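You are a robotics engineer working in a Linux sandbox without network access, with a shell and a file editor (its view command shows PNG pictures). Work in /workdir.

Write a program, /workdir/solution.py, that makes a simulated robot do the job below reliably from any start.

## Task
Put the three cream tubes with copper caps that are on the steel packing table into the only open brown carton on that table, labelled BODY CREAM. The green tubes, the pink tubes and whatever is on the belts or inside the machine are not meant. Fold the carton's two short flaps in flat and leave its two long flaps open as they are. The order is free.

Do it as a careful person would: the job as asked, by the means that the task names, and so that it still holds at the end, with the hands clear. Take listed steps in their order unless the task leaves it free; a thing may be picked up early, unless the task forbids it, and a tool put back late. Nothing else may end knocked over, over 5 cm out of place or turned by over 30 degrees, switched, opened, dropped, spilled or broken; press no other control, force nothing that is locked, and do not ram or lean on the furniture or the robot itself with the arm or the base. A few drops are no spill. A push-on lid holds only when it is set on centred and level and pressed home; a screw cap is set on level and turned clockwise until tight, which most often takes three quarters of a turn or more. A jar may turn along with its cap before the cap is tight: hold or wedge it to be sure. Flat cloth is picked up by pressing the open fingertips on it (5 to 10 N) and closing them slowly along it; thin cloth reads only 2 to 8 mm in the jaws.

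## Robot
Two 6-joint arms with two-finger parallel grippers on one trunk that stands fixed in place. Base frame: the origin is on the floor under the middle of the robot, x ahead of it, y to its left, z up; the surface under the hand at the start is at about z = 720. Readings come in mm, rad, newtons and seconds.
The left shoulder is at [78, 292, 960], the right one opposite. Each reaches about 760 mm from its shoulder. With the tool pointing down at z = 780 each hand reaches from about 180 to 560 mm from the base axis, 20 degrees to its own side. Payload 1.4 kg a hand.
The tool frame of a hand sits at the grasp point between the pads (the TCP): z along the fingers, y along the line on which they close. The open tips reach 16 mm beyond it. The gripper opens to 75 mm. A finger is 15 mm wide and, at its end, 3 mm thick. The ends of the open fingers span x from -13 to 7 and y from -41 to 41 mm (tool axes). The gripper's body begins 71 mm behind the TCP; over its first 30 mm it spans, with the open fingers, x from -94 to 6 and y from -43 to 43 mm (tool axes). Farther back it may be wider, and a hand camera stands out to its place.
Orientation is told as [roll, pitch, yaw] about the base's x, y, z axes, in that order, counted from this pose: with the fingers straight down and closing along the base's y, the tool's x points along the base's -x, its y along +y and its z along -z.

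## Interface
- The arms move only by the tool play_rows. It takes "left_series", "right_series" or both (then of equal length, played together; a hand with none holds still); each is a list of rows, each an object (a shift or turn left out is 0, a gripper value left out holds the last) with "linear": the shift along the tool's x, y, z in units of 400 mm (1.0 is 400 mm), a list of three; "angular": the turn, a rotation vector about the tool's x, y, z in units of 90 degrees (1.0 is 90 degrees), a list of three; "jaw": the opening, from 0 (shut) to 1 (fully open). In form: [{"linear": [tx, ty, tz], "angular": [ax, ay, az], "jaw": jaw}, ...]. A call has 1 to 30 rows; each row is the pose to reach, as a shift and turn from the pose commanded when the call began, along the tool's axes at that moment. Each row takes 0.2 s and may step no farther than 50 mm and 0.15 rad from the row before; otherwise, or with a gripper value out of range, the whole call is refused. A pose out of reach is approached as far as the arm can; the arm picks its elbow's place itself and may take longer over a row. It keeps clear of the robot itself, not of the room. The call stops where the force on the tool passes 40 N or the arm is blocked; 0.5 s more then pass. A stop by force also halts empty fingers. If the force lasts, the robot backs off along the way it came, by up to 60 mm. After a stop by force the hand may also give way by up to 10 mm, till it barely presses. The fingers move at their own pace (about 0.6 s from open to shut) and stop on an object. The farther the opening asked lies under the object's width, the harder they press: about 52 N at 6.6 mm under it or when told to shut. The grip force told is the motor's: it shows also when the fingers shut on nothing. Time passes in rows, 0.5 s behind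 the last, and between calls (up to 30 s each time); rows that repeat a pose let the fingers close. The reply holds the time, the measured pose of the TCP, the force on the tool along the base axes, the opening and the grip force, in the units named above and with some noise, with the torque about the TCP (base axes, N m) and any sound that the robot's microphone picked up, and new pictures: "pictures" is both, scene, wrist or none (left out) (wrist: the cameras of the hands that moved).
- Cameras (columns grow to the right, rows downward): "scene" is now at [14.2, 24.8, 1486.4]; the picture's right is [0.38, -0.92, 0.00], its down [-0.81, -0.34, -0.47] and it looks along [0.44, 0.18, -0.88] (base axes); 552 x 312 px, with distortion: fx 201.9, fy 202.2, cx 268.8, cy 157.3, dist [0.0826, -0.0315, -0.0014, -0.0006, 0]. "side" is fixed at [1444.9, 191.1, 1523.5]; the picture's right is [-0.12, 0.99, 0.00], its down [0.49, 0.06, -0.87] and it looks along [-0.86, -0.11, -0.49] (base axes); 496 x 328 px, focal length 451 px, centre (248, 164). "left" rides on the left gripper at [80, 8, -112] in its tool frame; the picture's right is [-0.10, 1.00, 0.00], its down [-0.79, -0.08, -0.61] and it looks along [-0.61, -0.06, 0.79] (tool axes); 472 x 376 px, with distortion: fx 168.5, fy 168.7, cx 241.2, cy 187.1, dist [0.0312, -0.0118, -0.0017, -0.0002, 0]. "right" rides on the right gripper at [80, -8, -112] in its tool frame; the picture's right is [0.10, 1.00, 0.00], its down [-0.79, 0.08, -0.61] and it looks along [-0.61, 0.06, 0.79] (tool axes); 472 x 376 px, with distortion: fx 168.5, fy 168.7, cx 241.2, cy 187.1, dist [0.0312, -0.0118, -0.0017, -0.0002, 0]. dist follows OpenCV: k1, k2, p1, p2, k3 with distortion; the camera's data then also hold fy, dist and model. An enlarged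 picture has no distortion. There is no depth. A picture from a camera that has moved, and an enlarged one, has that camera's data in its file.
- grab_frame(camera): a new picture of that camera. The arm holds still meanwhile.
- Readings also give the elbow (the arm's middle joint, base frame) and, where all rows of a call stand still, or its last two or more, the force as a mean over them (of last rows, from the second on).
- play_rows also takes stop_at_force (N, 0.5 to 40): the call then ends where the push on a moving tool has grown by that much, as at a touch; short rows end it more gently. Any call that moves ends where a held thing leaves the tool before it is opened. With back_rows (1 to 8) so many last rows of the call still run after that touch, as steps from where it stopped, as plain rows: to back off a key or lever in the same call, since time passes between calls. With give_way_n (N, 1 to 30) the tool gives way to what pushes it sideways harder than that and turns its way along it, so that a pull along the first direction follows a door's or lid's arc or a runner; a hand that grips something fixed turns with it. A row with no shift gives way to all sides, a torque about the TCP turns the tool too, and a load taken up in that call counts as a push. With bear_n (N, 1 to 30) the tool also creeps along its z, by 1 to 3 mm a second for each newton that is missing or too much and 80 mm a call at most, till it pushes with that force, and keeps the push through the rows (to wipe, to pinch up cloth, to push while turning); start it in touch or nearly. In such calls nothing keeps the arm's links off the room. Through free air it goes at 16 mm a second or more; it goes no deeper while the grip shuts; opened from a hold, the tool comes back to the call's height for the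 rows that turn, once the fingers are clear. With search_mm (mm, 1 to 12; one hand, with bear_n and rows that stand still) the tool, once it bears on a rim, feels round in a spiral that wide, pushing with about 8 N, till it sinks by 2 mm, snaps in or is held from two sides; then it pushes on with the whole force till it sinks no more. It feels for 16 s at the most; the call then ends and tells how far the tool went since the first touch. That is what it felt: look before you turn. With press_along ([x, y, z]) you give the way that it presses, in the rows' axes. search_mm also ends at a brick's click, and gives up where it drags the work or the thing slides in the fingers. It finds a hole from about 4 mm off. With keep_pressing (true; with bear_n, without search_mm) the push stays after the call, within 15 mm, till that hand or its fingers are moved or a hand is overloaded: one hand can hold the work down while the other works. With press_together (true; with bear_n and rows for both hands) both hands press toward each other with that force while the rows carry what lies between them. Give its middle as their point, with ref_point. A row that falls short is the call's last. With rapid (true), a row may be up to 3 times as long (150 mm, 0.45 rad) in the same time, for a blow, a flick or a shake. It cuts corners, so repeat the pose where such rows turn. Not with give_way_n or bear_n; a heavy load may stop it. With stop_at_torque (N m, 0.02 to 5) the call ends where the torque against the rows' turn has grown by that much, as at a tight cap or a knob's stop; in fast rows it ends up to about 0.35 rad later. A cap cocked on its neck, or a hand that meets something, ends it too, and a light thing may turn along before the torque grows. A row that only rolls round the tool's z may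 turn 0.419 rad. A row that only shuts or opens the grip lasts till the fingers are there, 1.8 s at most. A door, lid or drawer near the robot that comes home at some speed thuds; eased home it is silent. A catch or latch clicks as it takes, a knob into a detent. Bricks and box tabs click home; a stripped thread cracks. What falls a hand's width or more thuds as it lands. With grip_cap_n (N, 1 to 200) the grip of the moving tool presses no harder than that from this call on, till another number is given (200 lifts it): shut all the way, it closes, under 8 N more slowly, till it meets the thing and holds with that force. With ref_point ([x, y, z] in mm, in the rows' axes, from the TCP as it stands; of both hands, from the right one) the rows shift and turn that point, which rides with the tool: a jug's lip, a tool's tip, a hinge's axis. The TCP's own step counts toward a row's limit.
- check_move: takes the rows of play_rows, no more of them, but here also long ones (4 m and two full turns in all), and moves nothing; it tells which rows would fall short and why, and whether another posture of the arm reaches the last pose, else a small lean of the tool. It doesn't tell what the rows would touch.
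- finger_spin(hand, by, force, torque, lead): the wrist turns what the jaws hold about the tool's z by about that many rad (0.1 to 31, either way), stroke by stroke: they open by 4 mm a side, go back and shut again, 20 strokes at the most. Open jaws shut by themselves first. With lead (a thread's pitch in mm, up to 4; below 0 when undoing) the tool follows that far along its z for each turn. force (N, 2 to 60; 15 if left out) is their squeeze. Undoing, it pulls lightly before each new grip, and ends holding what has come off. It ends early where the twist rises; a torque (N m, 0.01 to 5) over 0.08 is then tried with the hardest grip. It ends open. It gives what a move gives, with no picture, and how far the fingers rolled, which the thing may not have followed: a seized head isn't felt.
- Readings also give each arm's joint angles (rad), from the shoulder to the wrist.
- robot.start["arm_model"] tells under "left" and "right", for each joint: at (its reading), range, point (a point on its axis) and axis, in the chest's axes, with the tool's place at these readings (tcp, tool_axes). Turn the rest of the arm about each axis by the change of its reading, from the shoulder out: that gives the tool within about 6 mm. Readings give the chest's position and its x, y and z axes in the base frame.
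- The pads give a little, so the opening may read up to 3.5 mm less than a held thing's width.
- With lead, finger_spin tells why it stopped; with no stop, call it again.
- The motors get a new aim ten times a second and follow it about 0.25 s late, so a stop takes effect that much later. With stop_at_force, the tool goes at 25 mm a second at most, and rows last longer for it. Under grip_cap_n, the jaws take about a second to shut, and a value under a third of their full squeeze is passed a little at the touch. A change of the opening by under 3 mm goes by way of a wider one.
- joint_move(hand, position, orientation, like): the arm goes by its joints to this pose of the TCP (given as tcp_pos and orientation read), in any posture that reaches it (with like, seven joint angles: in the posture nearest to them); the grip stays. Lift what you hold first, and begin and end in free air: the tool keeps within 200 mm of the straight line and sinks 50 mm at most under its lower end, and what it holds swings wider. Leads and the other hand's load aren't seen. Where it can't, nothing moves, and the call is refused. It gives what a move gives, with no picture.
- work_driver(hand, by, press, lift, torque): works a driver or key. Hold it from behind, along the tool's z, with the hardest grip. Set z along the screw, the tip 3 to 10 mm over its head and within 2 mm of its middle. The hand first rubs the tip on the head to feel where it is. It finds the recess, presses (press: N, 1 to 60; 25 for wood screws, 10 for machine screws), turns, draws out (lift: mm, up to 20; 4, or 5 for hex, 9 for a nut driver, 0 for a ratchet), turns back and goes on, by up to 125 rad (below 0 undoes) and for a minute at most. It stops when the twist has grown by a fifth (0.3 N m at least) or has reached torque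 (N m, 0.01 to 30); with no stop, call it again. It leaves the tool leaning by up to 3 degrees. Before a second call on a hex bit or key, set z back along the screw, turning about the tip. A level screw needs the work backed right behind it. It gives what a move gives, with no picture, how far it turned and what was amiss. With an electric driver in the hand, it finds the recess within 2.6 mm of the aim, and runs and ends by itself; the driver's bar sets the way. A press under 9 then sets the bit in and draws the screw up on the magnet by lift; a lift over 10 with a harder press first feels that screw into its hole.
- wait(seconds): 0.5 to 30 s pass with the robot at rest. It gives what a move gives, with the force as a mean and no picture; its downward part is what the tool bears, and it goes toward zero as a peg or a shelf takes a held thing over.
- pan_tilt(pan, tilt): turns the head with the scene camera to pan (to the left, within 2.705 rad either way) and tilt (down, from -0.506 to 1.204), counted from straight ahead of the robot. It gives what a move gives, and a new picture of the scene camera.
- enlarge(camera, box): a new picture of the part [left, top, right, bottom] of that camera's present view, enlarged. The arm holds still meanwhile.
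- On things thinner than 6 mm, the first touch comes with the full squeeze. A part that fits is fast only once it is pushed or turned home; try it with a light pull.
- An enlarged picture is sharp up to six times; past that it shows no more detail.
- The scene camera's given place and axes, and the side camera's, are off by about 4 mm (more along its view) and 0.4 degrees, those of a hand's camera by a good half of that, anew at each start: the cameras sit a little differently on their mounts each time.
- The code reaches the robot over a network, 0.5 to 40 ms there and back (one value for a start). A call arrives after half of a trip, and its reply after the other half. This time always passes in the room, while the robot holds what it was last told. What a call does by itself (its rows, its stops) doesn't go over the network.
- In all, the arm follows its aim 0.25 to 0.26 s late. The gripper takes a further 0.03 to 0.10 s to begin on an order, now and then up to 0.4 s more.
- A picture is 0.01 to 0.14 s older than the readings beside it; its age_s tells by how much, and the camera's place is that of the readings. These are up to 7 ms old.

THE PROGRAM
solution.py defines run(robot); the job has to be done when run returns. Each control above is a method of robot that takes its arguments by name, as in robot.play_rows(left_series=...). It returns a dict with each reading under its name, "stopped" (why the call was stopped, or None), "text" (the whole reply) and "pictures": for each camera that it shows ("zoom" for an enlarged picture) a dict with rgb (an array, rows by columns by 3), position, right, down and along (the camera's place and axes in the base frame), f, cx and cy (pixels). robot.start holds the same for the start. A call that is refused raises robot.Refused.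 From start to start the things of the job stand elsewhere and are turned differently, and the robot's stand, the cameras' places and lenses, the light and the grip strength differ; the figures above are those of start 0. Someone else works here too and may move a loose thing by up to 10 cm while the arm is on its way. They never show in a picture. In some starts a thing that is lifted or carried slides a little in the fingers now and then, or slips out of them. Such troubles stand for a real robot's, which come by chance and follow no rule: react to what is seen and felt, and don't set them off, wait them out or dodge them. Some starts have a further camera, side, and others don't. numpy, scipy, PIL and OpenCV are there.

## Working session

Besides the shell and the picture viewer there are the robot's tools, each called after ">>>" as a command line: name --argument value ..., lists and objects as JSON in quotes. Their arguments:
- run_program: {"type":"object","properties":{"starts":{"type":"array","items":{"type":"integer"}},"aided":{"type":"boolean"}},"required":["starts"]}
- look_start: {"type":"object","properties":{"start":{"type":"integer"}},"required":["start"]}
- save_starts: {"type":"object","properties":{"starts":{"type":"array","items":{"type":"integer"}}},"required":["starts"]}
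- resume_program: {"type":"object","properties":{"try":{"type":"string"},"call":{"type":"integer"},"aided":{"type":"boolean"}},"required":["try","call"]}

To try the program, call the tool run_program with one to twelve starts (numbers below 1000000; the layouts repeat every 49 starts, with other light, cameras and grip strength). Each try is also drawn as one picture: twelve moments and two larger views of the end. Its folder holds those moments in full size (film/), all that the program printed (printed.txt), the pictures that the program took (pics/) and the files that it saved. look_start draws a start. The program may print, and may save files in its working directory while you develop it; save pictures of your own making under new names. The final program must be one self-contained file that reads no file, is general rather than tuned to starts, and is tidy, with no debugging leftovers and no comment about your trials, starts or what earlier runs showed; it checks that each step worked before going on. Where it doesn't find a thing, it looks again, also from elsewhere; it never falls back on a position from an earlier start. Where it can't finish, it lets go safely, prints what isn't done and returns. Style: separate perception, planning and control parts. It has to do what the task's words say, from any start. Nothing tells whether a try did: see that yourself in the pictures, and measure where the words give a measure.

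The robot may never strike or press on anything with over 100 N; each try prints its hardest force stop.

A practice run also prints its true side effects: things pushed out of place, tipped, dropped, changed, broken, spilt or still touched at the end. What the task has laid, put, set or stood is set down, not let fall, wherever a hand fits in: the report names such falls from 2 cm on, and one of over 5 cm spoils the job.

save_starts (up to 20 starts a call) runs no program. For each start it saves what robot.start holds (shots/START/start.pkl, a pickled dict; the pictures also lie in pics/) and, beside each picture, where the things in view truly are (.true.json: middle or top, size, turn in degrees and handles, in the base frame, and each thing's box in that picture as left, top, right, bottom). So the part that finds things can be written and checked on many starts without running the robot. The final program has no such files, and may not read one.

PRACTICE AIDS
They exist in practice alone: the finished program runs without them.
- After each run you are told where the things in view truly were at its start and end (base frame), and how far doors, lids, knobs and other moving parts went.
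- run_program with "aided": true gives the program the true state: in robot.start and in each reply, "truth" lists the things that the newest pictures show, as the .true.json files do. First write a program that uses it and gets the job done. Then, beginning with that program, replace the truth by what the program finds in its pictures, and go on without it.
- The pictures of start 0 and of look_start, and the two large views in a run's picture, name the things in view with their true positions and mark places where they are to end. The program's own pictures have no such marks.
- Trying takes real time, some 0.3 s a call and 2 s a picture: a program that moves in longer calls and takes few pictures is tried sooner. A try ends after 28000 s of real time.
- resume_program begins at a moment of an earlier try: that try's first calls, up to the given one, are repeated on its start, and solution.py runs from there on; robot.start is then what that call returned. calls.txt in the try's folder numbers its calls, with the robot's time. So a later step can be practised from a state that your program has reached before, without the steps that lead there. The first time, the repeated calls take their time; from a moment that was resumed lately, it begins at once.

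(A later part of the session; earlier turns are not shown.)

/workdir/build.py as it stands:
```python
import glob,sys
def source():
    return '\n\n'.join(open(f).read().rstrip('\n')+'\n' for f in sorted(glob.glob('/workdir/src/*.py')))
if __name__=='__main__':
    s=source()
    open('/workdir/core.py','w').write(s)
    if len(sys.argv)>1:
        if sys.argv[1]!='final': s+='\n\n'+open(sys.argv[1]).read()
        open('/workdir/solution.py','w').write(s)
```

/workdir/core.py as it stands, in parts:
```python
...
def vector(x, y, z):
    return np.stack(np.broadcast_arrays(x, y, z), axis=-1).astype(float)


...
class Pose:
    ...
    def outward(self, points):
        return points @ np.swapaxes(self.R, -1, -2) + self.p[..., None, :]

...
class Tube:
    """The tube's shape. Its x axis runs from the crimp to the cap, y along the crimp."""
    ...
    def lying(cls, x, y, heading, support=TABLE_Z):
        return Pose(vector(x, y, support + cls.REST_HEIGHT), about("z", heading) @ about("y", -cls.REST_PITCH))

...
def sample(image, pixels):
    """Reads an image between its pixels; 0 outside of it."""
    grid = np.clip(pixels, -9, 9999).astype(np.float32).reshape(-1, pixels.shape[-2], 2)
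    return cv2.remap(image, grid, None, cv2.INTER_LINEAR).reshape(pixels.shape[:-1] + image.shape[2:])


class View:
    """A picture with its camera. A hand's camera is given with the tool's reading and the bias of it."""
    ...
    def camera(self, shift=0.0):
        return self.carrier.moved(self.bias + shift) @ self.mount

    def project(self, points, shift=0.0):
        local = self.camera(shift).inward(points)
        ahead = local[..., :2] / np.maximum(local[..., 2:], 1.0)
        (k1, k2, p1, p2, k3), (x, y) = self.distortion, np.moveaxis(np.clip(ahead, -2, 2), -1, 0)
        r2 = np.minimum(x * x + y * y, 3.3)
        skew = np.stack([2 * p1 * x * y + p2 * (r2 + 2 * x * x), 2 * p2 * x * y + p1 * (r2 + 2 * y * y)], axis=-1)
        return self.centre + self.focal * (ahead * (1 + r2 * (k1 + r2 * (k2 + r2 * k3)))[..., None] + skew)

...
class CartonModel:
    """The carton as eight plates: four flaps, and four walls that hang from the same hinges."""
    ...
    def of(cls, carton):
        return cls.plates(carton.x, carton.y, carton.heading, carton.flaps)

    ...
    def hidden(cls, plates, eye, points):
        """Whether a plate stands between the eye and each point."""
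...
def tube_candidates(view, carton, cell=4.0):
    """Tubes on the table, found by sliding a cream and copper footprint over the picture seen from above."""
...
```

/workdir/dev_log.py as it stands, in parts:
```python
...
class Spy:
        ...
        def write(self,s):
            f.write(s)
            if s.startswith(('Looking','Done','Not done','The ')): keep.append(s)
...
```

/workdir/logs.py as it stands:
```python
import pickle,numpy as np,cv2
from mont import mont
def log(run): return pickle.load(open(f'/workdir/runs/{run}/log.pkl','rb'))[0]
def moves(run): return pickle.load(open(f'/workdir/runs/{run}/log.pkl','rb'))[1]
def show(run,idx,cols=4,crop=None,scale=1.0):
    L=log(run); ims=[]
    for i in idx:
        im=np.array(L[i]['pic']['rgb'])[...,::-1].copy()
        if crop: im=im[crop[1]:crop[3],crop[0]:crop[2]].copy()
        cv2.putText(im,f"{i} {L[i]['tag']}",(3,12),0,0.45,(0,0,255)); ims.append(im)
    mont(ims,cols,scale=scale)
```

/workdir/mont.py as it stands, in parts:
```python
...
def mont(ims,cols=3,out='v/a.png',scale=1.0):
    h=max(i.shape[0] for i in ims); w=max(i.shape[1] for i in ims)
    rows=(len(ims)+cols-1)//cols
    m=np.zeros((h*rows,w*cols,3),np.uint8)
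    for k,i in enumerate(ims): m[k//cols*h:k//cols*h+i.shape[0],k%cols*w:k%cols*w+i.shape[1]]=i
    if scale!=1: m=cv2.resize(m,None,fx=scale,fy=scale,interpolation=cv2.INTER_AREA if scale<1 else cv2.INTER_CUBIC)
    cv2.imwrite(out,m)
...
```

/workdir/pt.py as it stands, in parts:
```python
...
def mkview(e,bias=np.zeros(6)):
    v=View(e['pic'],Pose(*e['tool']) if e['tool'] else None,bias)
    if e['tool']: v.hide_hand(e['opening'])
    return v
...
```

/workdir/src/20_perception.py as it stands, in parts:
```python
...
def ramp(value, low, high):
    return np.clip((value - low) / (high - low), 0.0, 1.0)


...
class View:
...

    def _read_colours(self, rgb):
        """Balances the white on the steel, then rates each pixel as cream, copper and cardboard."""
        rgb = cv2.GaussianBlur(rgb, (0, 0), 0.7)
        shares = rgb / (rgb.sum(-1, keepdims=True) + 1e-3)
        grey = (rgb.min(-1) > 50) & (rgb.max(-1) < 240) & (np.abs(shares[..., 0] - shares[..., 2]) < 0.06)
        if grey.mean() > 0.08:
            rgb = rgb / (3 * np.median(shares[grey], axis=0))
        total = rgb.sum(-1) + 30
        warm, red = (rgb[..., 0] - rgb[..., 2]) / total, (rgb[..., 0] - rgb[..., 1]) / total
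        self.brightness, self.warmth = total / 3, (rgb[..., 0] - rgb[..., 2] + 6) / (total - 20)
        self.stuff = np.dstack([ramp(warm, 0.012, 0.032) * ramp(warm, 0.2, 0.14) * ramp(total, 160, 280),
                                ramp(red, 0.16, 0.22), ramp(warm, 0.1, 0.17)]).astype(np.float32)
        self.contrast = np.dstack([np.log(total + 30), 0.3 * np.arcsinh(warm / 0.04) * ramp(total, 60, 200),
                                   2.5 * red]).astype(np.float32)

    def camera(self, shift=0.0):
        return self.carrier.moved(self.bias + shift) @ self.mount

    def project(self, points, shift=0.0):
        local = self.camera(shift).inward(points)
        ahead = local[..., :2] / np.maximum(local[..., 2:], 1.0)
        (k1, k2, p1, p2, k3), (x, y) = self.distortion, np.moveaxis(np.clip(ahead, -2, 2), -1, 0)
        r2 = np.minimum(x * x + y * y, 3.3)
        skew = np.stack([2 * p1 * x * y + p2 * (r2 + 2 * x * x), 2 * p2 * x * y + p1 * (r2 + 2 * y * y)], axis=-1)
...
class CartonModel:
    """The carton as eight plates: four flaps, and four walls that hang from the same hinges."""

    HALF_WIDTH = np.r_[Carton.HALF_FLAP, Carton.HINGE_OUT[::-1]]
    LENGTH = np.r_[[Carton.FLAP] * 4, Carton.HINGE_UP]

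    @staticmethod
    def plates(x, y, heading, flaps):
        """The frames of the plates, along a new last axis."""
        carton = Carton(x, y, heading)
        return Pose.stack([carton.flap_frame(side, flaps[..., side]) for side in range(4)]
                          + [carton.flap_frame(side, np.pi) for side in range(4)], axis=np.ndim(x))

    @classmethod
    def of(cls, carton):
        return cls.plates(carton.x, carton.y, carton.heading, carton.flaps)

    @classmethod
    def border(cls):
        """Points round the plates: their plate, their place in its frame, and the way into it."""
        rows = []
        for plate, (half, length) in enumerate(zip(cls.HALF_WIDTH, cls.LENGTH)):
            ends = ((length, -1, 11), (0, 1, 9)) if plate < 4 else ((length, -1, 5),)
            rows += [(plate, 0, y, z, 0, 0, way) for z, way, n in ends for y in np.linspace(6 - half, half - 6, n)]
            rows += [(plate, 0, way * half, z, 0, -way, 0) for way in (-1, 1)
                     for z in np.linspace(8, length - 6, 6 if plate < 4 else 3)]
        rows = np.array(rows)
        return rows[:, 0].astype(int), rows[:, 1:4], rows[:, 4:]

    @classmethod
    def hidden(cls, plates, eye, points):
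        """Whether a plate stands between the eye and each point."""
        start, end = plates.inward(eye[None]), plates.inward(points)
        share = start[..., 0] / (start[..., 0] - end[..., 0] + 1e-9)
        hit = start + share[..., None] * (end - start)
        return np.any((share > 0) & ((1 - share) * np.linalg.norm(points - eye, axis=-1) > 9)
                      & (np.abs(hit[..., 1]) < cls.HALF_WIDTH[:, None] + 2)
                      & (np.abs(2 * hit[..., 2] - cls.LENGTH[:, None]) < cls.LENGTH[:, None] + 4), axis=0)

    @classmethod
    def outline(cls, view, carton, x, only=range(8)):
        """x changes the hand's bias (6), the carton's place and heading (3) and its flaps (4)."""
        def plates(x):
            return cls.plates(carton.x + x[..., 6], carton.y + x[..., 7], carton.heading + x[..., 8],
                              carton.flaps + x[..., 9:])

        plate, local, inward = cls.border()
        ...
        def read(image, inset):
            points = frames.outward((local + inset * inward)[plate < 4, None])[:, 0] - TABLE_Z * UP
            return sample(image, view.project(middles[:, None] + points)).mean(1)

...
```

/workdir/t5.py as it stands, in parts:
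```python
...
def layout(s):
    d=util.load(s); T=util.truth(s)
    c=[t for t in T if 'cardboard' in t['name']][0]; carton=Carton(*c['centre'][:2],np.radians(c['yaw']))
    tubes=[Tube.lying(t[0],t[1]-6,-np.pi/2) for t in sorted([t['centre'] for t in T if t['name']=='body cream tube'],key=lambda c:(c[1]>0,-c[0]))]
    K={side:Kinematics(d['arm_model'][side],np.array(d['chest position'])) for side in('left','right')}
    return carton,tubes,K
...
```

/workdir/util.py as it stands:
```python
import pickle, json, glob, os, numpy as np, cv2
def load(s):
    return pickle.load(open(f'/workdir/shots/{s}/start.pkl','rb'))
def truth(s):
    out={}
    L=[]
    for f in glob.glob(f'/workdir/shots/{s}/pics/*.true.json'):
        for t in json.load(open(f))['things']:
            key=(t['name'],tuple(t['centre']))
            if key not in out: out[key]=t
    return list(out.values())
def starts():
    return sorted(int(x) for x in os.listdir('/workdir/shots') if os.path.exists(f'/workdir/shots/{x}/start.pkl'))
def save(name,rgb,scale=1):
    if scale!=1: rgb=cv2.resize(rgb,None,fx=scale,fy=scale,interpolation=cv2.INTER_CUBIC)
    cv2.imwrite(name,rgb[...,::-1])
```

View /workdir/v/a.png

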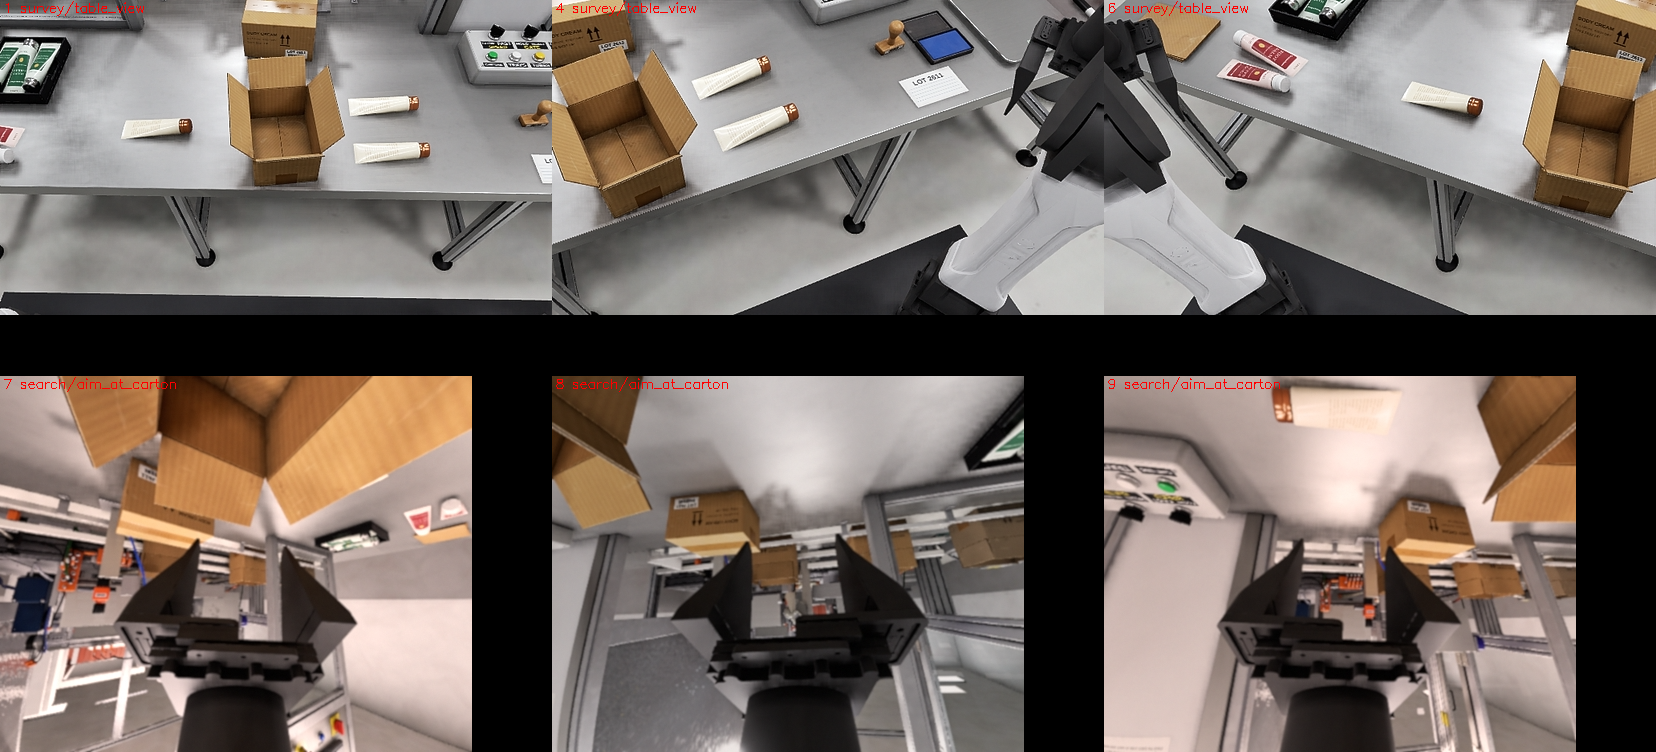

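```bash
cd /workdir && cat > d2.py <<'E'
from pt import *
L=log('013_start6')
ims=[]
for i in (1,4,6):
    e=L[i]; v=mkview(e); rgb=np.array(e['pic']['rgb'])
    ims.append((v.stuff*255).astype(np.uint8)[...,::-1].copy())
    for p in ((580,298),(520,-263),(660,-262)):
        t=Tube.lying(*p,-np.pi/2)
        px=v.project(t.outward(vector(np.array([-60,-20,20,50,74.]),0,np.array([4,8,12,15,15]))))
        print(i,p,px[0].round(),sample(rgb.astype(np.float32),px).round().tolist(), sample(v.stuff,px)[:,:2].round(2).tolist())
    print(tube_candidates(v,None))
mont(ims,3)
E
python3 d2.py; head -30 runs/013_start6/trace.txt
```

```text
1 (580, 298) [133. 132.] [[228.0, 222.0, 207.0], [225.0, 220.0, 204.0], [245.0, 242.0, 232.0], [218.0, 213.0, 199.0], [139.0, 88.0, 58.0]] [[0.6600000262260437, 0.0], [0.6100000143051147, 0.0], [0.10999999940395355, 0.0], [0.6600000262260437, 0.0], [0.23000000417232513, 0.41999998688697815]]
1 (520, -263) [367. 155.] [[246.0, 243.0, 233.0], [232.0, 228.0, 215.0], [240.0, 236.0, 227.0], [233.0, 230.0, 218.0], [195.0, 145.0, 111.0]] [[0.05999999865889549, 0.0], [0.4099999964237213, 0.0], [0.07999999821186066, 0.0], [0.23999999463558197, 0.0], [0.4699999988079071, 0.0]]
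1 (660, -262) [361. 109.] [[236.0, 232.0, 220.0], [242.0, 238.0, 228.0], [241.0, 238.0, 228.0], [238.0, 235.0, 224.0], [224.0, 208.0, 176.0]] [[0.17000000178813934, 0.0], [0.14000000059604645, 0.0], [0.05999999865889549, 0.0], [0.17000000178813934, 0.0], [0.75, 0.0]]
[]
4 (580, 298) [-122.  207.] [[0.0, 0.0, 0.0], [0.0, 0.0, 0.0], [0.0, 0.0, 0.0], [0.0, 0.0, 0.0], [0.0, 0.0, 0.0]] [[0.0, 0.0], [0.0, 0.0], [0.0, 0.0], [0.0, 0.0], [0.0, 0.0]]
4 (520, -263) [179. 140.] [[231.0, 226.0, 216.0], [228.0, 221.0, 206.0], [246.0, 243.0, 235.0], [231.0, 228.0, 216.0], [121.0, 68.0, 36.0]] [[0.14000000059604645, 0.0], [0.7400000095367432, 0.0], [0.019999999552965164, 0.0], [0.25, 0.0], [0.12999999523162842, 0.3199999928474426]]
4 (660, -262) [155.  89.] [[238.0, 233.0, 223.0], [242.0, 238.0, 228.0], [243.0, 240.0, 230.0], [238.0, 234.0, 222.0], [134.0, 78.0, 43.0]] [[0.10000000149011612, 0.0], [0.1899999976158142, 0.0], [0.05000000074505806, 0.0], [0.1899999976158142, 0.0], [0.12999999523162842, 0.3199999928474426]]
[]
6 (580, 298) [314.  96.] [[237.0, 232.0, 217.0], [235.0, 229.0, 215.0], [235.0, 231.0, 220.0], [242.0, 239.0, 231.0], [176.0, 116.0, 80.0]] [[0.6200000047683716, 0.0], [0.6499999761581421, 0.0], [0.25, 0.0], [0.25999999046325684, 0.0], [0.07999999821186066, 0.23000000417232513]]
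6 (520, -263) [582. 206.] [[0.0, 0.0, 0.0], [0.0, 0.0, 0.0], [0.0, 0.0, 0.0], [0.0, 0.0, 0.0], [0.0, 0.0, 0.0]] [[0.0, 0.0], [0.0, 0.0], [0.0, 0.0], [0.0, 0.0], [0.0, 0.0]]
6 (660, -262) [591. 147.] [[0.0, 0.0, 0.0], [0.0, 0.0, 0.0], [0.0, 0.0, 0.0], [0.0, 0.0, 0.0], [0.0, 0.0, 0.0]] [[0.0, 0.0], [0.0, 0.0], [0.0, 0.0], [0.0, 0.0], [0.0, 0.0]]
[]
      travel left t=2.7 p=[ 199.5  518.9 1019.5] lag=[0.5 1.1 0.5] o=74.8  
      travel right t=7.7 p=[ 199.6 -519.1 1022.2] lag=[ 0.4 -0.9 -2.2] o=75.1  
   #1 carton [540.7  -2.5] 6.6 flaps [-35.5 -37.  -36.5 -36.4] +-[3.3 1.4] bias [0. 0. 0. 0. 0. 0.] sup 0.88/163 
   #1 carton [644.   10.9] 8.2 flaps [-35.  -36.8 -36.2 -35.8] +-[3.4 1.7] bias [0. 0. 0. 0. 0. 0.] sup 0.43/159 
   #1 carton [516.1 -29.1] -84.3 flaps [-35.  -36.4 -35.1 -36.2] +-[3.4 1.7] bias [0. 0. 0. 0. 0. 0.] sup 0.41/165 
   #1 carton [647.1   0.4] -7.0 flaps [-34.9 -34.3 -34.6 -35. ] +-[3.4 1.8] bias [0. 0. 0. 0. 0. 0.] sup 0.35/158 
   #1 carton [650.7   7.3] -31.7 flaps [-35.1 -34.4 -34.8 -34.8] +-[3.4 2. ] bias [0. 0. 0. 0. 0. 0.] sup 0.27/166 
   #1 carton [540.9   4.2] 16.5 flaps [-35.  -34.8 -35.  -35. ] +-[3.3 1.6] bias [0. 0. 0. 0. 0. 0.] sup 0.37/159 
         TRUE [('left ', -35.0), ('right', -35.0)] [[531.0, -6.0, 777.0], [580.0, 304.0, 730.0], [520.0, -257.0, 730.0], [660.0, -256.0, 730.0]]
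   #2 carton [540.3  -3.1] 6.7 flaps [-36.7 -36.7 -36.9 -36.9] +-[3.3 0.8] bias [0. 0. 0. 0. 0. 0.] sup 0.85/163 (1.1s)
SURVEY carton [540.3  -3.1] 6.7 flaps [-36.7 -36.7 -36.9 -36.9] loose [] filled 0 (7.8s)
      travel right t=26.3 p=[578.4  18.  967.2] lag=[-1.8  1.4 -4.7] o=75.1  
         TRUE [('left ', -35.0), ('right', -35.0), ('back ', -35.0), ('front', -35.0)] [[531.0, -6.0, 777.0], [580.0, 304.0, 730.0], [520.0, -257.0, 730.0], [660.0, -256.0, 730.0]]
   #7 carton [540.3  -3.1] 6.7 flaps [-36.4 -36.7 -37.1 -36.3] +-[1.6 1.7] bias [ 2.4 -7.1 -4.9  0.8  4.4 -4.1] sup 0.83/79 
   #7 tube [732. -76.] 180.0 bias [ 2.4 -7.1 -4.9  0.8  4.4 -4.1] sup 0.00/0 
   filling 0.00 
      travel right t=33.9 p=[ 204.7 -528.1 1014.1] lag=[-2.3  1.   1. ] o=75.1  
      travel left t=39.6 p=[632.4 245.4 966. ] lag=[ 0.8 -1.7 -3.9] o=74.8  
         TRUE [('left ', -35.0), ('right', -35.0), ('back ', -35.0), ('front', -35.0)] [[531.0, -6.0, 777.0], [580.0, 304.0, 730.0], [520.0, -257.0, 730.0], [660.0, -256.0, 730.0]]
   #8 carton [540.3  -3.1] 6.7 flaps [-36.8 -36.7 -36.6 -36.9] +-[1.5 1.7] bias [ 6.5  4.5  3.3 -1.6 -3.2  2.4] sup 0.85/43 
      travel left t=45.8 p=[ 210.5  525.9 1022.9] lag=[-4.  -1.4  0.4] o=74.8  
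      travel right t=51.4 p=[ 634.3 -249.9  967.7] lag=[-1.  -0.3 -5.6] o=75.1  
         TRUE [('left ', -35.0), ('right', -35.0), ('front', -35.0), ('back ', -35.0)] [[531.0, -6.0, 777.0], [580.0, 304.0, 730.0], [520.0, -257.0, 730.0], [660.0, -256.0, 730.0]]
   #9 carton [540.3  -3.1] 6.7 flaps [-36.8 -36.7 -36.9 -35.7] +-[1.6 1.7] bias [ 1.  -3.7 -2.6  5.2  4.4 -2.8] sup 0.82/40 
      travel right t=57.8 p=[ 202.4 -524.7 1016. ] lag=[-1.4  1.   1.4] o=75.1  
         TRUE [('left ', -35.0), ('right', -35.0)] [[531.0, -6.0, 777.0], [580.0, 304.0, 730.0], [520.0, -257.0, 730.0], [660.0, -256.0, 730.0]]
   #12 carton [540.3  -3.1] 6.7 flaps [-37.7 -36.7 -36.9 -36.9] +-[3.4 0.8] bias [0. 0. 0. 0. 0. 0.] sup 0.84/163 (1.0s)
SURVEY carton [540.3  -3.1] 6.7 flaps [-37.7 -36.7 -36.9 -36.9] loose [] filled 0 (5.3s)
      travel right t=74.1 p=[578.   17.9 967.8] lag=[-1.4  1.5 -5.3] o=75.1  
         TRUE [('left ', -35.0), ('right', -35.0), ('back ', -35.0), ('front', -35.0)] [[531.0, -6.0, 777.0], [580.0, 304.0, 730.0], [520.0, -257.0, 730.0], [660.0, -256.0, 730.0]]
```

View /workdir/v/a.png

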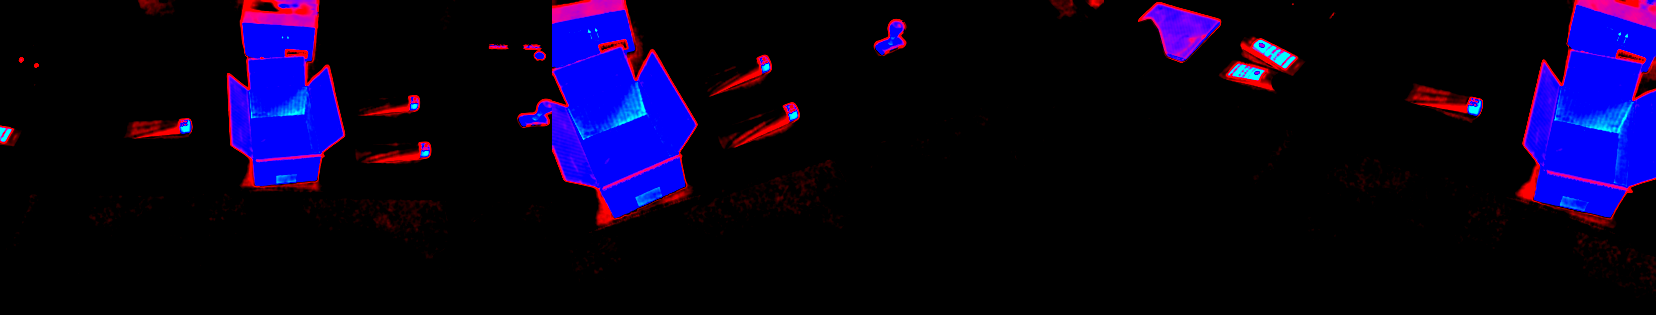

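```bash
cd /workdir && cat t5.py | head -30; python3 -c "import matplotlib; print(matplotlib.__version__)"; cat mont.py; cat > d3.py <<'E'
from pt import *
import util
from t5 import layout
def balanced(pic):
    rgb=cv2.GaussianBlur(np.asarray(pic['rgb'],np.float32),(0,0),0.7)
    shares = rgb / (rgb.sum(-1, keepdims=True) + 1e-3)
    grey = (rgb.min(-1) > 50) & (rgb.max(-1) < 240) & (np.abs(shares[..., 0] - shares[..., 2]) < 0.06)
    g=3*np.median(shares[grey],axis=0)
    return (rgb/g).astype(np.float32),g
for s in util.starts():
    st=util.load(s); c,tubes,_=layout(s)
    for cam in ('scene','side'):
        if cam not in st['pictures']: continue
        pic=st['pictures'][cam]; v=View(pic); rgb,g=balanced(pic)
        out=[]
        for t in tubes:
            px=v.project(t.outward(vector(np.array([-50,-25,0,25.]),0,np.array([4,7,10,12]))))
            col=sample(rgb,px)
            if col.min()<60: continue
            ring=sample(rgb,v.project(t.outward(vector(np.array([-30,-30,30,30.]),np.array([50,-50,45,-45.]),-10))))
            m=np.median(col,axis=0); r=np.median(ring,axis=0)
            out.append(f"{m.sum():.0f}/{(m[0]-m[2])/(m.sum()+30):.3f} ({r.sum():.0f}/{(r[0]-r[2])/(r.sum()+30):.3f})")
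        if cam=='scene': print(s,cam,g.round(2),np.percentile(rgb.mean(-1),99.8).round(),out)
E
python3 d3.py
```

```text
from core import *
import util,sys,time
def layout(s):
    d=util.load(s); T=util.truth(s)
    c=[t for t in T if 'cardboard' in t['name']][0]; carton=Carton(*c['centre'][:2],np.radians(c['yaw']))
    tubes=[Tube.lying(t[0],t[1]-6,-np.pi/2) for t in sorted([t['centre'] for t in T if t['name']=='body cream tube'],key=lambda c:(c[1]>0,-c[0]))]
    K={side:Kinematics(d['arm_model'][side],np.array(d['chest position'])) for side in('left','right')}
    return carton,tubes,K
def sw(P,side,target):
    w=P.swing(side,target)
    tool,so,_=P.flap_contact(side,w.way,w.angles,w.orientations,w.offset); hp=P._hand(tool,0)
    return w.cost,f"c={w.cost:.0f} off={w.offset:.0f} so={np.degrees(so).max():.0f} tilt={np.degrees(np.arccos(-tool.R[[0,-1],2,2])).round()} clr={[round(P.carton.side_distance(k,hp).min()) for k in range(4) if k!=side]} short={P.kinematics.shortfall(tool).max():.0f}"
if __name__=='__main__':
  for s in [0,6,8,10,15,19,20,23,24,40,45,48]:
    carton,tubes,K=layout(s); t0=time.time()
    for side in(0,1):
        best=min(sw(Planner(K[a],np.zeros(6),Scene(carton.with_flap(1-side,np.pi/2) if side else carton,[],[])),side,np.pi/2)+(a,) for a in K)
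        if best[0]>22: print(s,side,best[2],best[1])
  print(time.time()-t0)
import sys,cv2,numpy as np,glob
def mont(ims,cols=3,out='v/a.png',scale=1.0):
    h=max(i.shape[0] for i in ims); w=max(i.shape[1] for i in ims)
    rows=(len(ims)+cols-1)//cols
    m=np.zeros((h*rows,w*cols,3),np.uint8)
    for k,i in enumerate(ims): m[k//cols*h:k//cols*h+i.shape[0],k%cols*w:k%cols*w+i.shape[1]]=i
    if scale!=1: m=cv2.resize(m,None,fx=scale,fy=scale,interpolation=cv2.INTER_AREA if scale<1 else cv2.INTER_CUBIC)
    cv2.imwrite(out,m)
if __name__=='__main__':
    d=sys.argv[1]; ims=[]
    for n in sys.argv[3:]:
        for f in sorted(glob.glob(f'{d}/pics/{int(n):03d}_*.png')):
            im=cv2.imread(f); cv2.putText(im,f.split('/')[-1][:-4],(3,12),0,0.45,(0,0,255)); ims.append(im)
    mont(ims,int(sys.argv[2]))
0 scene [0.99 1.01 1.  ] 233.0 []
1 scene [0.97 1.   1.03] 255.0 ['686/0.040 (581/0.001)']
2 scene [1.04 0.99 0.96] 248.0 ['688/0.016 (530/-0.004)', '672/0.020 (538/-0.005)', '643/0.025 (655/-0.004)']
3 scene [0.98 0.97 1.04] 254.0 ['763/0.019 (613/0.008)', '760/0.020 (634/0.007)', '750/0.028 (655/0.007)']
4 scene [1.06 0.99 0.95] 245.0 ['706/0.010 (641/-0.006)']
5 scene [1.04 0.98 0.98] 227.0 ['630/0.027 (578/0.000)']
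6 scene [1. 1. 1.] 250.0 ['687/0.021 (627/-0.000)']
7 scene [1.03 1.   0.97] 254.0 ['509/0.011 (311/-0.001)', '705/0.018 (651/-0.003)']
8 scene [1.01 1.   1.  ] 255.0 ['728/0.026 (610/0.020)']
9 scene [1.   1.02 0.98] 234.0 ['660/0.032 (614/-0.002)']
10 scene [1.03 1.   0.97] 229.0 ['685/0.006 (577/-0.004)', '671/0.009 (572/-0.004)', '642/0.019 (535/0.058)']
11 scene [0.99 0.99 1.01] 254.0 ['639/0.011 (352/0.006)', '729/0.016 (630/-0.004)', '688/0.023 (669/0.002)']
12 scene [1.   1.   1.01] 238.0 ['689/0.019 (524/-0.002)', '680/0.022 (528/-0.001)', '647/0.032 (539/0.003)']
13 scene [1.01 1.   0.99] 247.0 ['685/0.020 (562/0.003)', '695/0.021 (571/-0.000)', '662/0.033 (597/0.001)']
14 scene [0.96 1.   1.04] 239.0 ['686/0.029 (494/-0.001)', '667/0.033 (555/-0.000)', '640/0.041 (534/0.001)']
15 scene [1.03 1.   0.96] 232.0 ['672/0.010 (550/-0.003)', '663/0.013 (549/-0.005)', '637/0.020 (540/-0.006)']
16 scene [0.97 1.   1.03] 255.0 ['499/0.017 (387/-0.003)', '724/0.029 (608/0.005)']
17 scene [1.01 1.   0.99] 248.0 ['682/0.019 (539/-0.003)']
18 scene [0.96 1.   1.04] 217.0 ['595/0.024 (275/-0.006)', '606/0.028 (503/0.001)']
19 scene [0.99 0.98 1.03] 247.0 ['719/0.023 (546/-0.002)', '701/0.024 (551/0.000)', '674/0.029 (645/0.002)']
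20 scene [1.01 1.   0.99] 224.0 ['627/0.016 (498/-0.001)', '623/0.018 (513/-0.001)', '633/0.021 (575/-0.006)']
21 scene [0.96 0.99 1.05] 254.0 ['763/0.029 (567/0.001)', '760/0.031 (595/0.002)', '726/0.035 (600/0.001)']
22 scene [0.98 0.99 1.02] 254.0 ['734/0.018 (549/0.002)', '730/0.026 (699/0.000)']
23 scene [0.97 1.   1.02] 240.0 ['701/0.024 (589/0.002)', '683/0.026 (563/0.001)', '676/0.030 (654/0.002)']
24 scene [1.02 1.01 0.97] 227.0 ['645/0.022 (612/-0.001)']
25 scene [1.02 1.01 0.97] 247.0 []
26 scene [1.03 0.99 0.98] 250.0 ['546/0.012 (406/-0.000)', '725/0.015 (571/0.000)', '677/0.030 (614/0.001)']
27 scene [0.99 1.   1.01] 255.0 []
28 scene [1.03 1.   0.97] 244.0 ['688/0.016 (553/-0.001)', '668/0.023 (611/-0.002)']
29 scene [1.01 0.99 1.  ] 242.0 ['696/0.019 (636/0.005)', '697/0.020 (612/0.004)', '676/0.028 (632/0.004)']
30 scene [0.99 1.01 1.  ] 236.0 ['658/0.027 (562/-0.001)']
31 scene [1.03 0.99 0.98] 255.0 ['288/0.002 (420/0.002)', '742/0.007 (574/0.001)']
33 scene [0.98 1.   1.02] 212.0 ['627/0.017 (565/0.004)', '624/0.017 (542/0.002)', '617/0.024 (575/0.001)']
34 scene [0.98 1.   1.03] 255.0 ['727/0.031 (529/0.004)', '711/0.036 (575/0.003)']
35 scene [0.99 1.   1.01] 228.0 ['662/0.018 (488/0.000)', '657/0.018 (510/0.003)', '582/0.031 (487/0.029)']
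36 scene [1.04 1.   0.96] 205.0 ['555/0.016 (440/-0.001)', '559/0.017 (474/-0.004)', '541/0.021 (490/-0.006)']
37 scene [0.99 1.   1.01] 223.0 []
38 scene [0.99 1.01 1.  ] 254.0 ['700/0.020 (603/-0.002)', '626/0.029 (515/-0.004)']
39 scene [0.99 0.99 1.02] 255.0 ['707/0.031 (623/0.006)']
40 scene [0.99 1.02 0.99] 239.0 ['677/0.015 (582/-0.003)', '633/0.026 (545/-0.003)']
41 scene [1.01 1.   1.  ] 241.0 ['646/0.024 (436/0.002)', '646/0.025 (555/-0.004)', '649/0.029 (558/-0.001)']
42 scene [0.99 0.98 1.02] 255.0 []
43 scene [1.01 1.   1.  ] 255.0 ['700/0.010 (620/-0.004)', '615/0.017 (522/-0.007)']
44 scene [1.03 1.   0.97] 245.0 ['696/0.014 (598/-0.003)']
45 scene [1.03 1.   0.97] 233.0 ['666/0.011 (546/-0.005)', '638/0.017 (524/-0.004)', '636/0.020 (613/-0.006)']
46 scene [1.02 1.   0.98] 235.0 ['639/0.025 (591/0.002)']
47 scene [1.04 1.   0.97] 251.0 ['719/0.011 (562/0.003)', '723/0.014 (671/-0.006)']
48 scene [1.08 0.99 0.93] 243.0 ['713/0.001 (647/-0.001)']Traceback (most recent call last):
  File "<string>", line 1, in <module>
    import matplotlib; print(matplotlib.__version__)
    ^^^^^^^^^^^^^^^^^
ModuleNotFoundError: No module named 'matplotlib'
```

```bash
cd /workdir && cat > d4.py <<'E'
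from pt import *
import util,pickle
from t5 import layout
D=[]
for s in util.starts():
    st=util.load(s); c,tubes,_=layout(s)
    for cam in ('scene','side','left','right'):
        if cam not in st['pictures']: continue
        pic=st['pictures'][cam]; v=View(pic); rgb=cv2.GaussianBlur(np.asarray(pic['rgb'],np.float32),(0,0),0.7)
        cols=[]
        for t in tubes:
            P=t.outward(vector(np.array([-50,-25,0,25.]),0,np.array([4,7,10,12])))
            if CartonModel.hidden(CartonModel.of(c),v.camera().p,P).any(): continue
            col=sample(rgb,v.project(P))
            if col.min()<130 or (np.abs(col[:,0]-col[:,2])>60).any(): continue
            ring=sample(rgb,v.project(t.outward(vector(np.array([-30,-30,30,30.]),np.array([50,-50,45,-45.]),-10))))
            cols.append((np.median(col,axis=0),np.median(ring,axis=0)))
        if cols: D.append((s,cam,rgb,cols))
pickle.dump(D,open('v/D.pkl','wb'))
E
python3 d4.py; cat > d5.py <<'E'
import pickle,numpy as np
D=pickle.load(open('v/D.pkl','rb'))
def test(name,f):
  for cams in (('scene',),('left','right')):
    T=[];S=[];N=[]
    for s,cam,rgb,cols in D:
        if cam not in cams: continue
        shares = rgb / (rgb.sum(-1, keepdims=True) + 1e-3)
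        grey = (rgb.min(-1) > 50) & (rgb.max(-1) < 240) & (np.abs(shares[..., 0] - shares[..., 2]) < 0.06)
        lin=f(rgb,rgb); px=lin[grey]; g=3*np.median(px/px.sum(-1,keepdims=True),axis=0)
        def w(c): x=f(c,rgb)/g; return (x[...,0]-x[...,2])/x.sum(-1)
        for t,r in cols: T.append(w(t)); S.append(w(r))
        b=rgb[grey&(rgb.min(-1)>120)]; N.append(np.percentile(w(b),85))
    print(name,cams,len(T),'tube',np.percentile(T,[0,5,25,50,75,100]).round(3),'steel',np.percentile(S,[0,5,50,90,95]).round(3),'n85',np.percentile(N,[50,90]).round(3))
test('id',lambda c,rgb:c)
for W in (258,265,280,300):
    test(f'exp{W}',lambda c,rgb:-np.log(1-c/W))
for k in (1.02,1.05,1.1,1.2):
    test(f'rel{k}',lambda c,rgb:-np.log(np.maximum(1-c/(k*np.percentile(rgb.max(-1),99.8)),0.01)))
    test(f'relc{k}',lambda c,rgb:-np.log(np.maximum(1-c/(k*np.percentile(rgb.reshape(-1,3),99.9,axis=0)),0.01)))
E
python3 d5.py
```

```text
id ('scene',) 83 tube [0.001 0.01  0.018 0.022 0.028 0.043] steel [-0.007 -0.006 -0.001  0.005  0.008] n85 [0.008 0.01 ]
id ('left', 'right') 126 tube [-0.085 -0.011  0.006  0.022  0.029  0.049] steel [-0.107 -0.01   0.001  0.014  0.018] n85 [0.008 0.011]
exp258 ('scene',) 83 tube [0.036 0.044 0.063 0.074 0.093 0.178] steel [-0.023 -0.009  0.     0.012  0.019] n85 [0.016 0.021]
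exp258 ('left', 'right') 126 tube [-0.341 -0.01   0.037  0.072  0.097  0.197] steel [-0.31  -0.026  0.003  0.036  0.056] n85 [0.016 0.022]
exp265 ('scene',) 83 tube [0.035 0.041 0.055 0.067 0.082 0.124] steel [-0.017 -0.009  0.     0.011  0.015] n85 [0.015 0.02 ]
exp265 ('left', 'right') 126 tube [-0.268 -0.012  0.026  0.064  0.083  0.143] steel [-0.276 -0.024  0.003  0.032  0.044] n85 [0.015 0.021]
exp280 ('scene',) 83 tube [0.031 0.035 0.048 0.057 0.068 0.089] steel [-0.012 -0.008  0.     0.009  0.012] n85 [0.014 0.018]
exp280 ('left', 'right') 126 tube [-0.212 -0.01   0.018  0.05   0.07   0.105] steel [-0.236 -0.021  0.003  0.027  0.037] n85 [0.014 0.019]
exp300 ('scene',) 83 tube [0.025 0.031 0.04  0.049 0.058 0.079] steel [-0.011 -0.007  0.     0.009  0.011] n85 [0.013 0.017]
exp300 ('left', 'right') 126 tube [-0.179 -0.01   0.017  0.045  0.06   0.09 ] steel [-0.207 -0.017  0.002  0.024  0.033] n85 [0.014 0.017]
rel1.02 ('scene',) 83 tube [0.043 0.052 0.074 0.094 0.112 0.152] steel [-0.021 -0.01   0.     0.014  0.019] n85 [0.017 0.021]
rel1.02 ('left', 'right') 126 tube [-0.31  -0.005  0.038  0.079  0.118  0.179] steel [-0.298 -0.029  0.004  0.036  0.06 ] n85 [0.017 0.022]
relc1.02 ('scene',) 83 tube [0.043 0.064 0.084 0.093 0.107 0.15 ] steel [-0.02  -0.01  -0.     0.009  0.011] n85 [0.017 0.02 ]
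relc1.02 ('left', 'right') 126 tube [-0.124 -0.01   0.038  0.087  0.107  0.174] steel [-0.221 -0.025  0.003  0.037  0.057] n85 [0.016 0.022]
rel1.05 ('scene',) 83 tube [0.037 0.047 0.069 0.08  0.092 0.121] steel [-0.016 -0.009 -0.     0.011  0.015] n85 [0.016 0.02 ]
rel1.05 ('left', 'right') 126 tube [-0.253 -0.009  0.028  0.066  0.096  0.151] steel [-0.267 -0.026  0.003  0.032  0.056] n85 [0.016 0.02 ]
relc1.05 ('scene',) 83 tube [0.037 0.051 0.07  0.079 0.088 0.115] steel [-0.014 -0.009 -0.001  0.008  0.011] n85 [0.016 0.019]
relc1.05 ('left', 'right') 126 tube [-0.118 -0.012  0.028  0.073  0.09   0.132] steel [-0.199 -0.023  0.003  0.033  0.042] n85 [0.016 0.02 ]
rel1.1 ('scene',) 83 tube [0.031 0.043 0.057 0.066 0.074 0.099] steel [-0.012 -0.008 -0.     0.01   0.013] n85 [0.015 0.018]
rel1.1 ('left', 'right') 126 tube [-0.211 -0.01   0.023  0.056  0.078  0.107] steel [-0.235 -0.021  0.002  0.029  0.037] n85 [0.015 0.019]
relc1.1 ('scene',) 83 tube [0.031 0.038 0.057 0.064 0.072 0.096] steel [-0.012 -0.009 -0.001  0.008  0.011] n85 [0.015 0.017]
relc1.1 ('left', 'right') 126 tube [-0.115 -0.01   0.021  0.06   0.074  0.105] steel [-0.18  -0.02   0.003  0.027  0.037] n85 [0.015 0.018]
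rel1.2 ('scene',) 83 tube [0.024 0.033 0.045 0.052 0.057 0.079] steel [-0.011 -0.007  0.     0.009  0.011] n85 [0.013 0.017]
rel1.2 ('left', 'right') 126 tube [-0.172 -0.01   0.018  0.047  0.064  0.093] steel [-0.201 -0.017  0.002  0.024  0.032] n85 [0.014 0.017]
relc1.2 ('scene',) 83 tube [0.019 0.032 0.044 0.051 0.058 0.083] steel [-0.011 -0.008 -0.001  0.007  0.008] n85 [0.013 0.016]
relc1.2 ('left', 'right') 126 tube [-0.11  -0.01   0.014  0.048  0.061  0.089] steel [-0.162 -0.017  0.002  0.025  0.031] n85 [0.013 0.017]
```

```bash
cd /workdir && python3 - <<'E'
import re
s=open('src/20_perception.py').read()
old=s[s.index('    def _read_colours'):s.index('    def camera(self')]
new='''    def _read_colours(self, rgb):
        """Balances the white on the steel, then rates each pixel as cream, copper and cardboard.

        The camera washes out highlights, so the faint tint of cream is read with its tone curve undone."""
        rgb = cv2.GaussianBlur(rgb, (0, 0), 0.7) + 0.1
        white = max(1.03 * np.percentile(rgb.max(-1), 99.8), 235.0)
        grey = (rgb.min(-1) > 50) & (rgb.max(-1) < 240) & (np.abs(rgb[..., 0] - rgb[..., 2]) < 0.06 * rgb.sum(-1))

        def balanced(image):
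            shares = image[grey] / image[grey].sum(-1, keepdims=True)
            return np.moveaxis(image / (3 * np.median(shares, axis=0) if grey.mean() > 0.08 else 1), -1, 0)

        (r, g, b), light = balanced(rgb), balanced(-np.log(np.maximum(1 - rgb / white, 0.02)))
        total = r + g + b + 30
        warm, red, tint = (r - b) / total, (r - g) / total, (light[0] - light[2]) / (light.sum(0) + 0.2)
        self.brightness, self.warmth = total / 3, (r - b + 6) / (total - 20)
        self.stuff = np.dstack([ramp(tint, 0.022, 0.048) * ramp(warm, 0.2, 0.14) * ramp(total, 160, 280),
                                ramp(red, 0.14, 0.2) * ramp(warm - red, 0.0, 0.03),
                                ramp(warm, 0.1, 0.17)]).astype(np.float32)
        self.contrast = np.dstack([np.log(total + 30), 0.3 * np.arcsinh(tint / 0.07) * ramp(total, 60, 200),
                                   2.5 * red]).astype(np.float32)

'''
open('src/20_perception.py','w').write(s.replace(old,new))
E
python3 build.py; cat > d6.py <<'E'
from pt import *
import sys,util
ims=[]
def add(pic,v):
    a=np.array(pic['rgb'])[...,::-1]; b=(v.stuff*255).astype(np.uint8)[...,::-1]
    ims.extend([a.copy(),b.copy()])
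L=log('013_start6')
for i in (1,9): add(L[i]['pic'],mkview(L[i]))
L=log('013_start21')
for i in (1,3,4,6): add(L[i]['pic'],mkview(L[i]))
for s in (48,10):
    p=util.load(s)['pictures']['right']; add(p,View(p))
mont(ims,4,scale=0.8)
E
python3 d6.py
```

```text
(no output)
```

View /workdir/v/a.png

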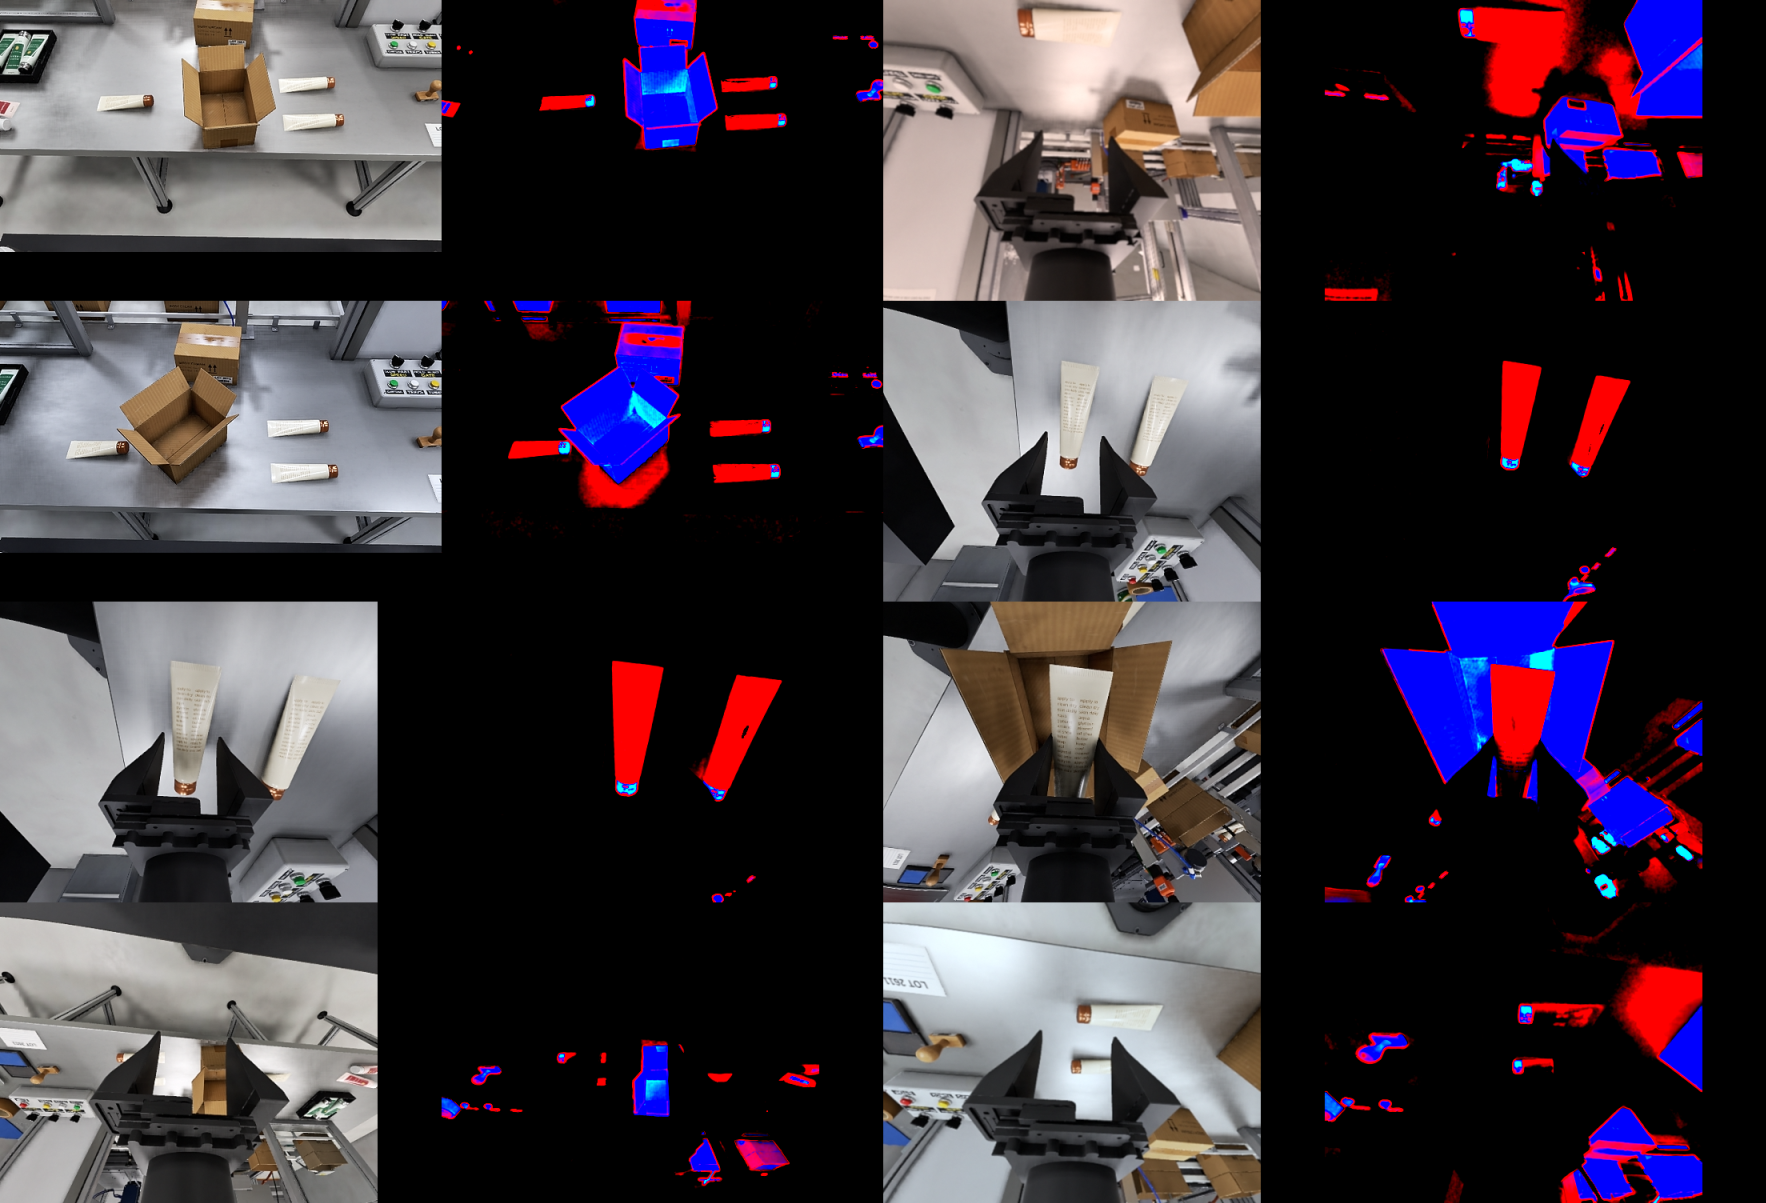

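```bash
cd /workdir && python3 - <<'E'
s=open('src/20_perception.py').read()
old=s[s.index('    def _read_colours'):s.index('    def camera(self')]
new='''    @staticmethod
    def _tint(rgb, grey):
        """How much warmer each pixel is than steel of its brightness, with the washing out of highlights undone.

        The steel's own colour is fitted as a cast of the camera plus one of the light, which fades toward white."""
        level, warmth = rgb.mean(-1), rgb[..., 0] - rgb[..., 2]
        room = np.maximum(1 - level / max(1.03 * np.percentile(level, 99.8), 235.0), 0.03)
        casts = np.dstack([level, -250 * room * np.log(room)])
        known, seen, weight = casts[grey][::7], warmth[grey][::7], 1.0
        for _ in range(12):
            weighted = known * np.reshape(weight, (-1, 1))
            cast = np.linalg.solve(weighted.T @ known + 30 * len(known) ** 0.5 * np.eye(2) + np.eye(2), weighted.T @ seen)
            weight = 1 / (1 + ((seen - known @ cast) / 2) ** 2)
        return (warmth - casts @ cast) / (3 * casts[..., 1] + 30)

    def _read_colours(self, rgb):
        """Balances the white on the steel, then rates each pixel as cream, copper and cardboard."""
        rgb = cv2.GaussianBlur(rgb, (0, 0), 0.7)
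        shares = rgb / (rgb.sum(-1, keepdims=True) + 1e-3)
        grey = (rgb.min(-1) > 50) & (np.abs(shares[..., 0] - shares[..., 2]) < 0.06)
        tint = self._tint(rgb, grey)
        if grey.mean() > 0.08:
            rgb = rgb / (3 * np.median(shares[grey], axis=0))
        total = rgb.sum(-1) + 30
        warm, red = (rgb[..., 0] - rgb[..., 2]) / total, (rgb[..., 0] - rgb[..., 1]) / total
        self.brightness, self.warmth = total / 3, (rgb[..., 0] - rgb[..., 2] + 6) / (total - 20)
        self.stuff = np.dstack([ramp(tint, 0.022, 0.048) * ramp(warm, 0.2, 0.14) * ramp(total, 160, 280),
                                ramp(red, 0.14, 0.2) * ramp(warm - red, 0.0, 0.03),
                                ramp(warm, 0.1, 0.17)]).astype(np.float32)
        self.contrast = np.dstack([np.log(total + 30), 0.3 * np.arcsinh(tint / 0.07) * ramp(total, 60, 200),
                                   2.5 * red]).astype(np.float32)

'''
open('src/20_perception.py','w').write(s.replace(old,new))
E
python3 build.py; cat > d6.py <<'E'
from pt import *
import sys,util
ims=[]
def add(pic,v):
    a=np.array(pic['rgb'])[...,::-1]; b=(v.stuff*255).astype(np.uint8)[...,::-1]
    ims.extend([a.copy(),b.copy()])
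L=log('013_start6')
for i in (1,9): add(L[i]['pic'],mkview(L[i]))
L=log('013_start21')
for i in (4,6): add(L[i]['pic'],mkview(L[i]))
for s in (48,10,31,3,8,47,15,26,43,22,12):
    p=util.load(s)['pictures']['right']; add(p,View(p))
mont(ims,6,scale=0.58)
E
python3 d6.py
```

```text
(no output)
```

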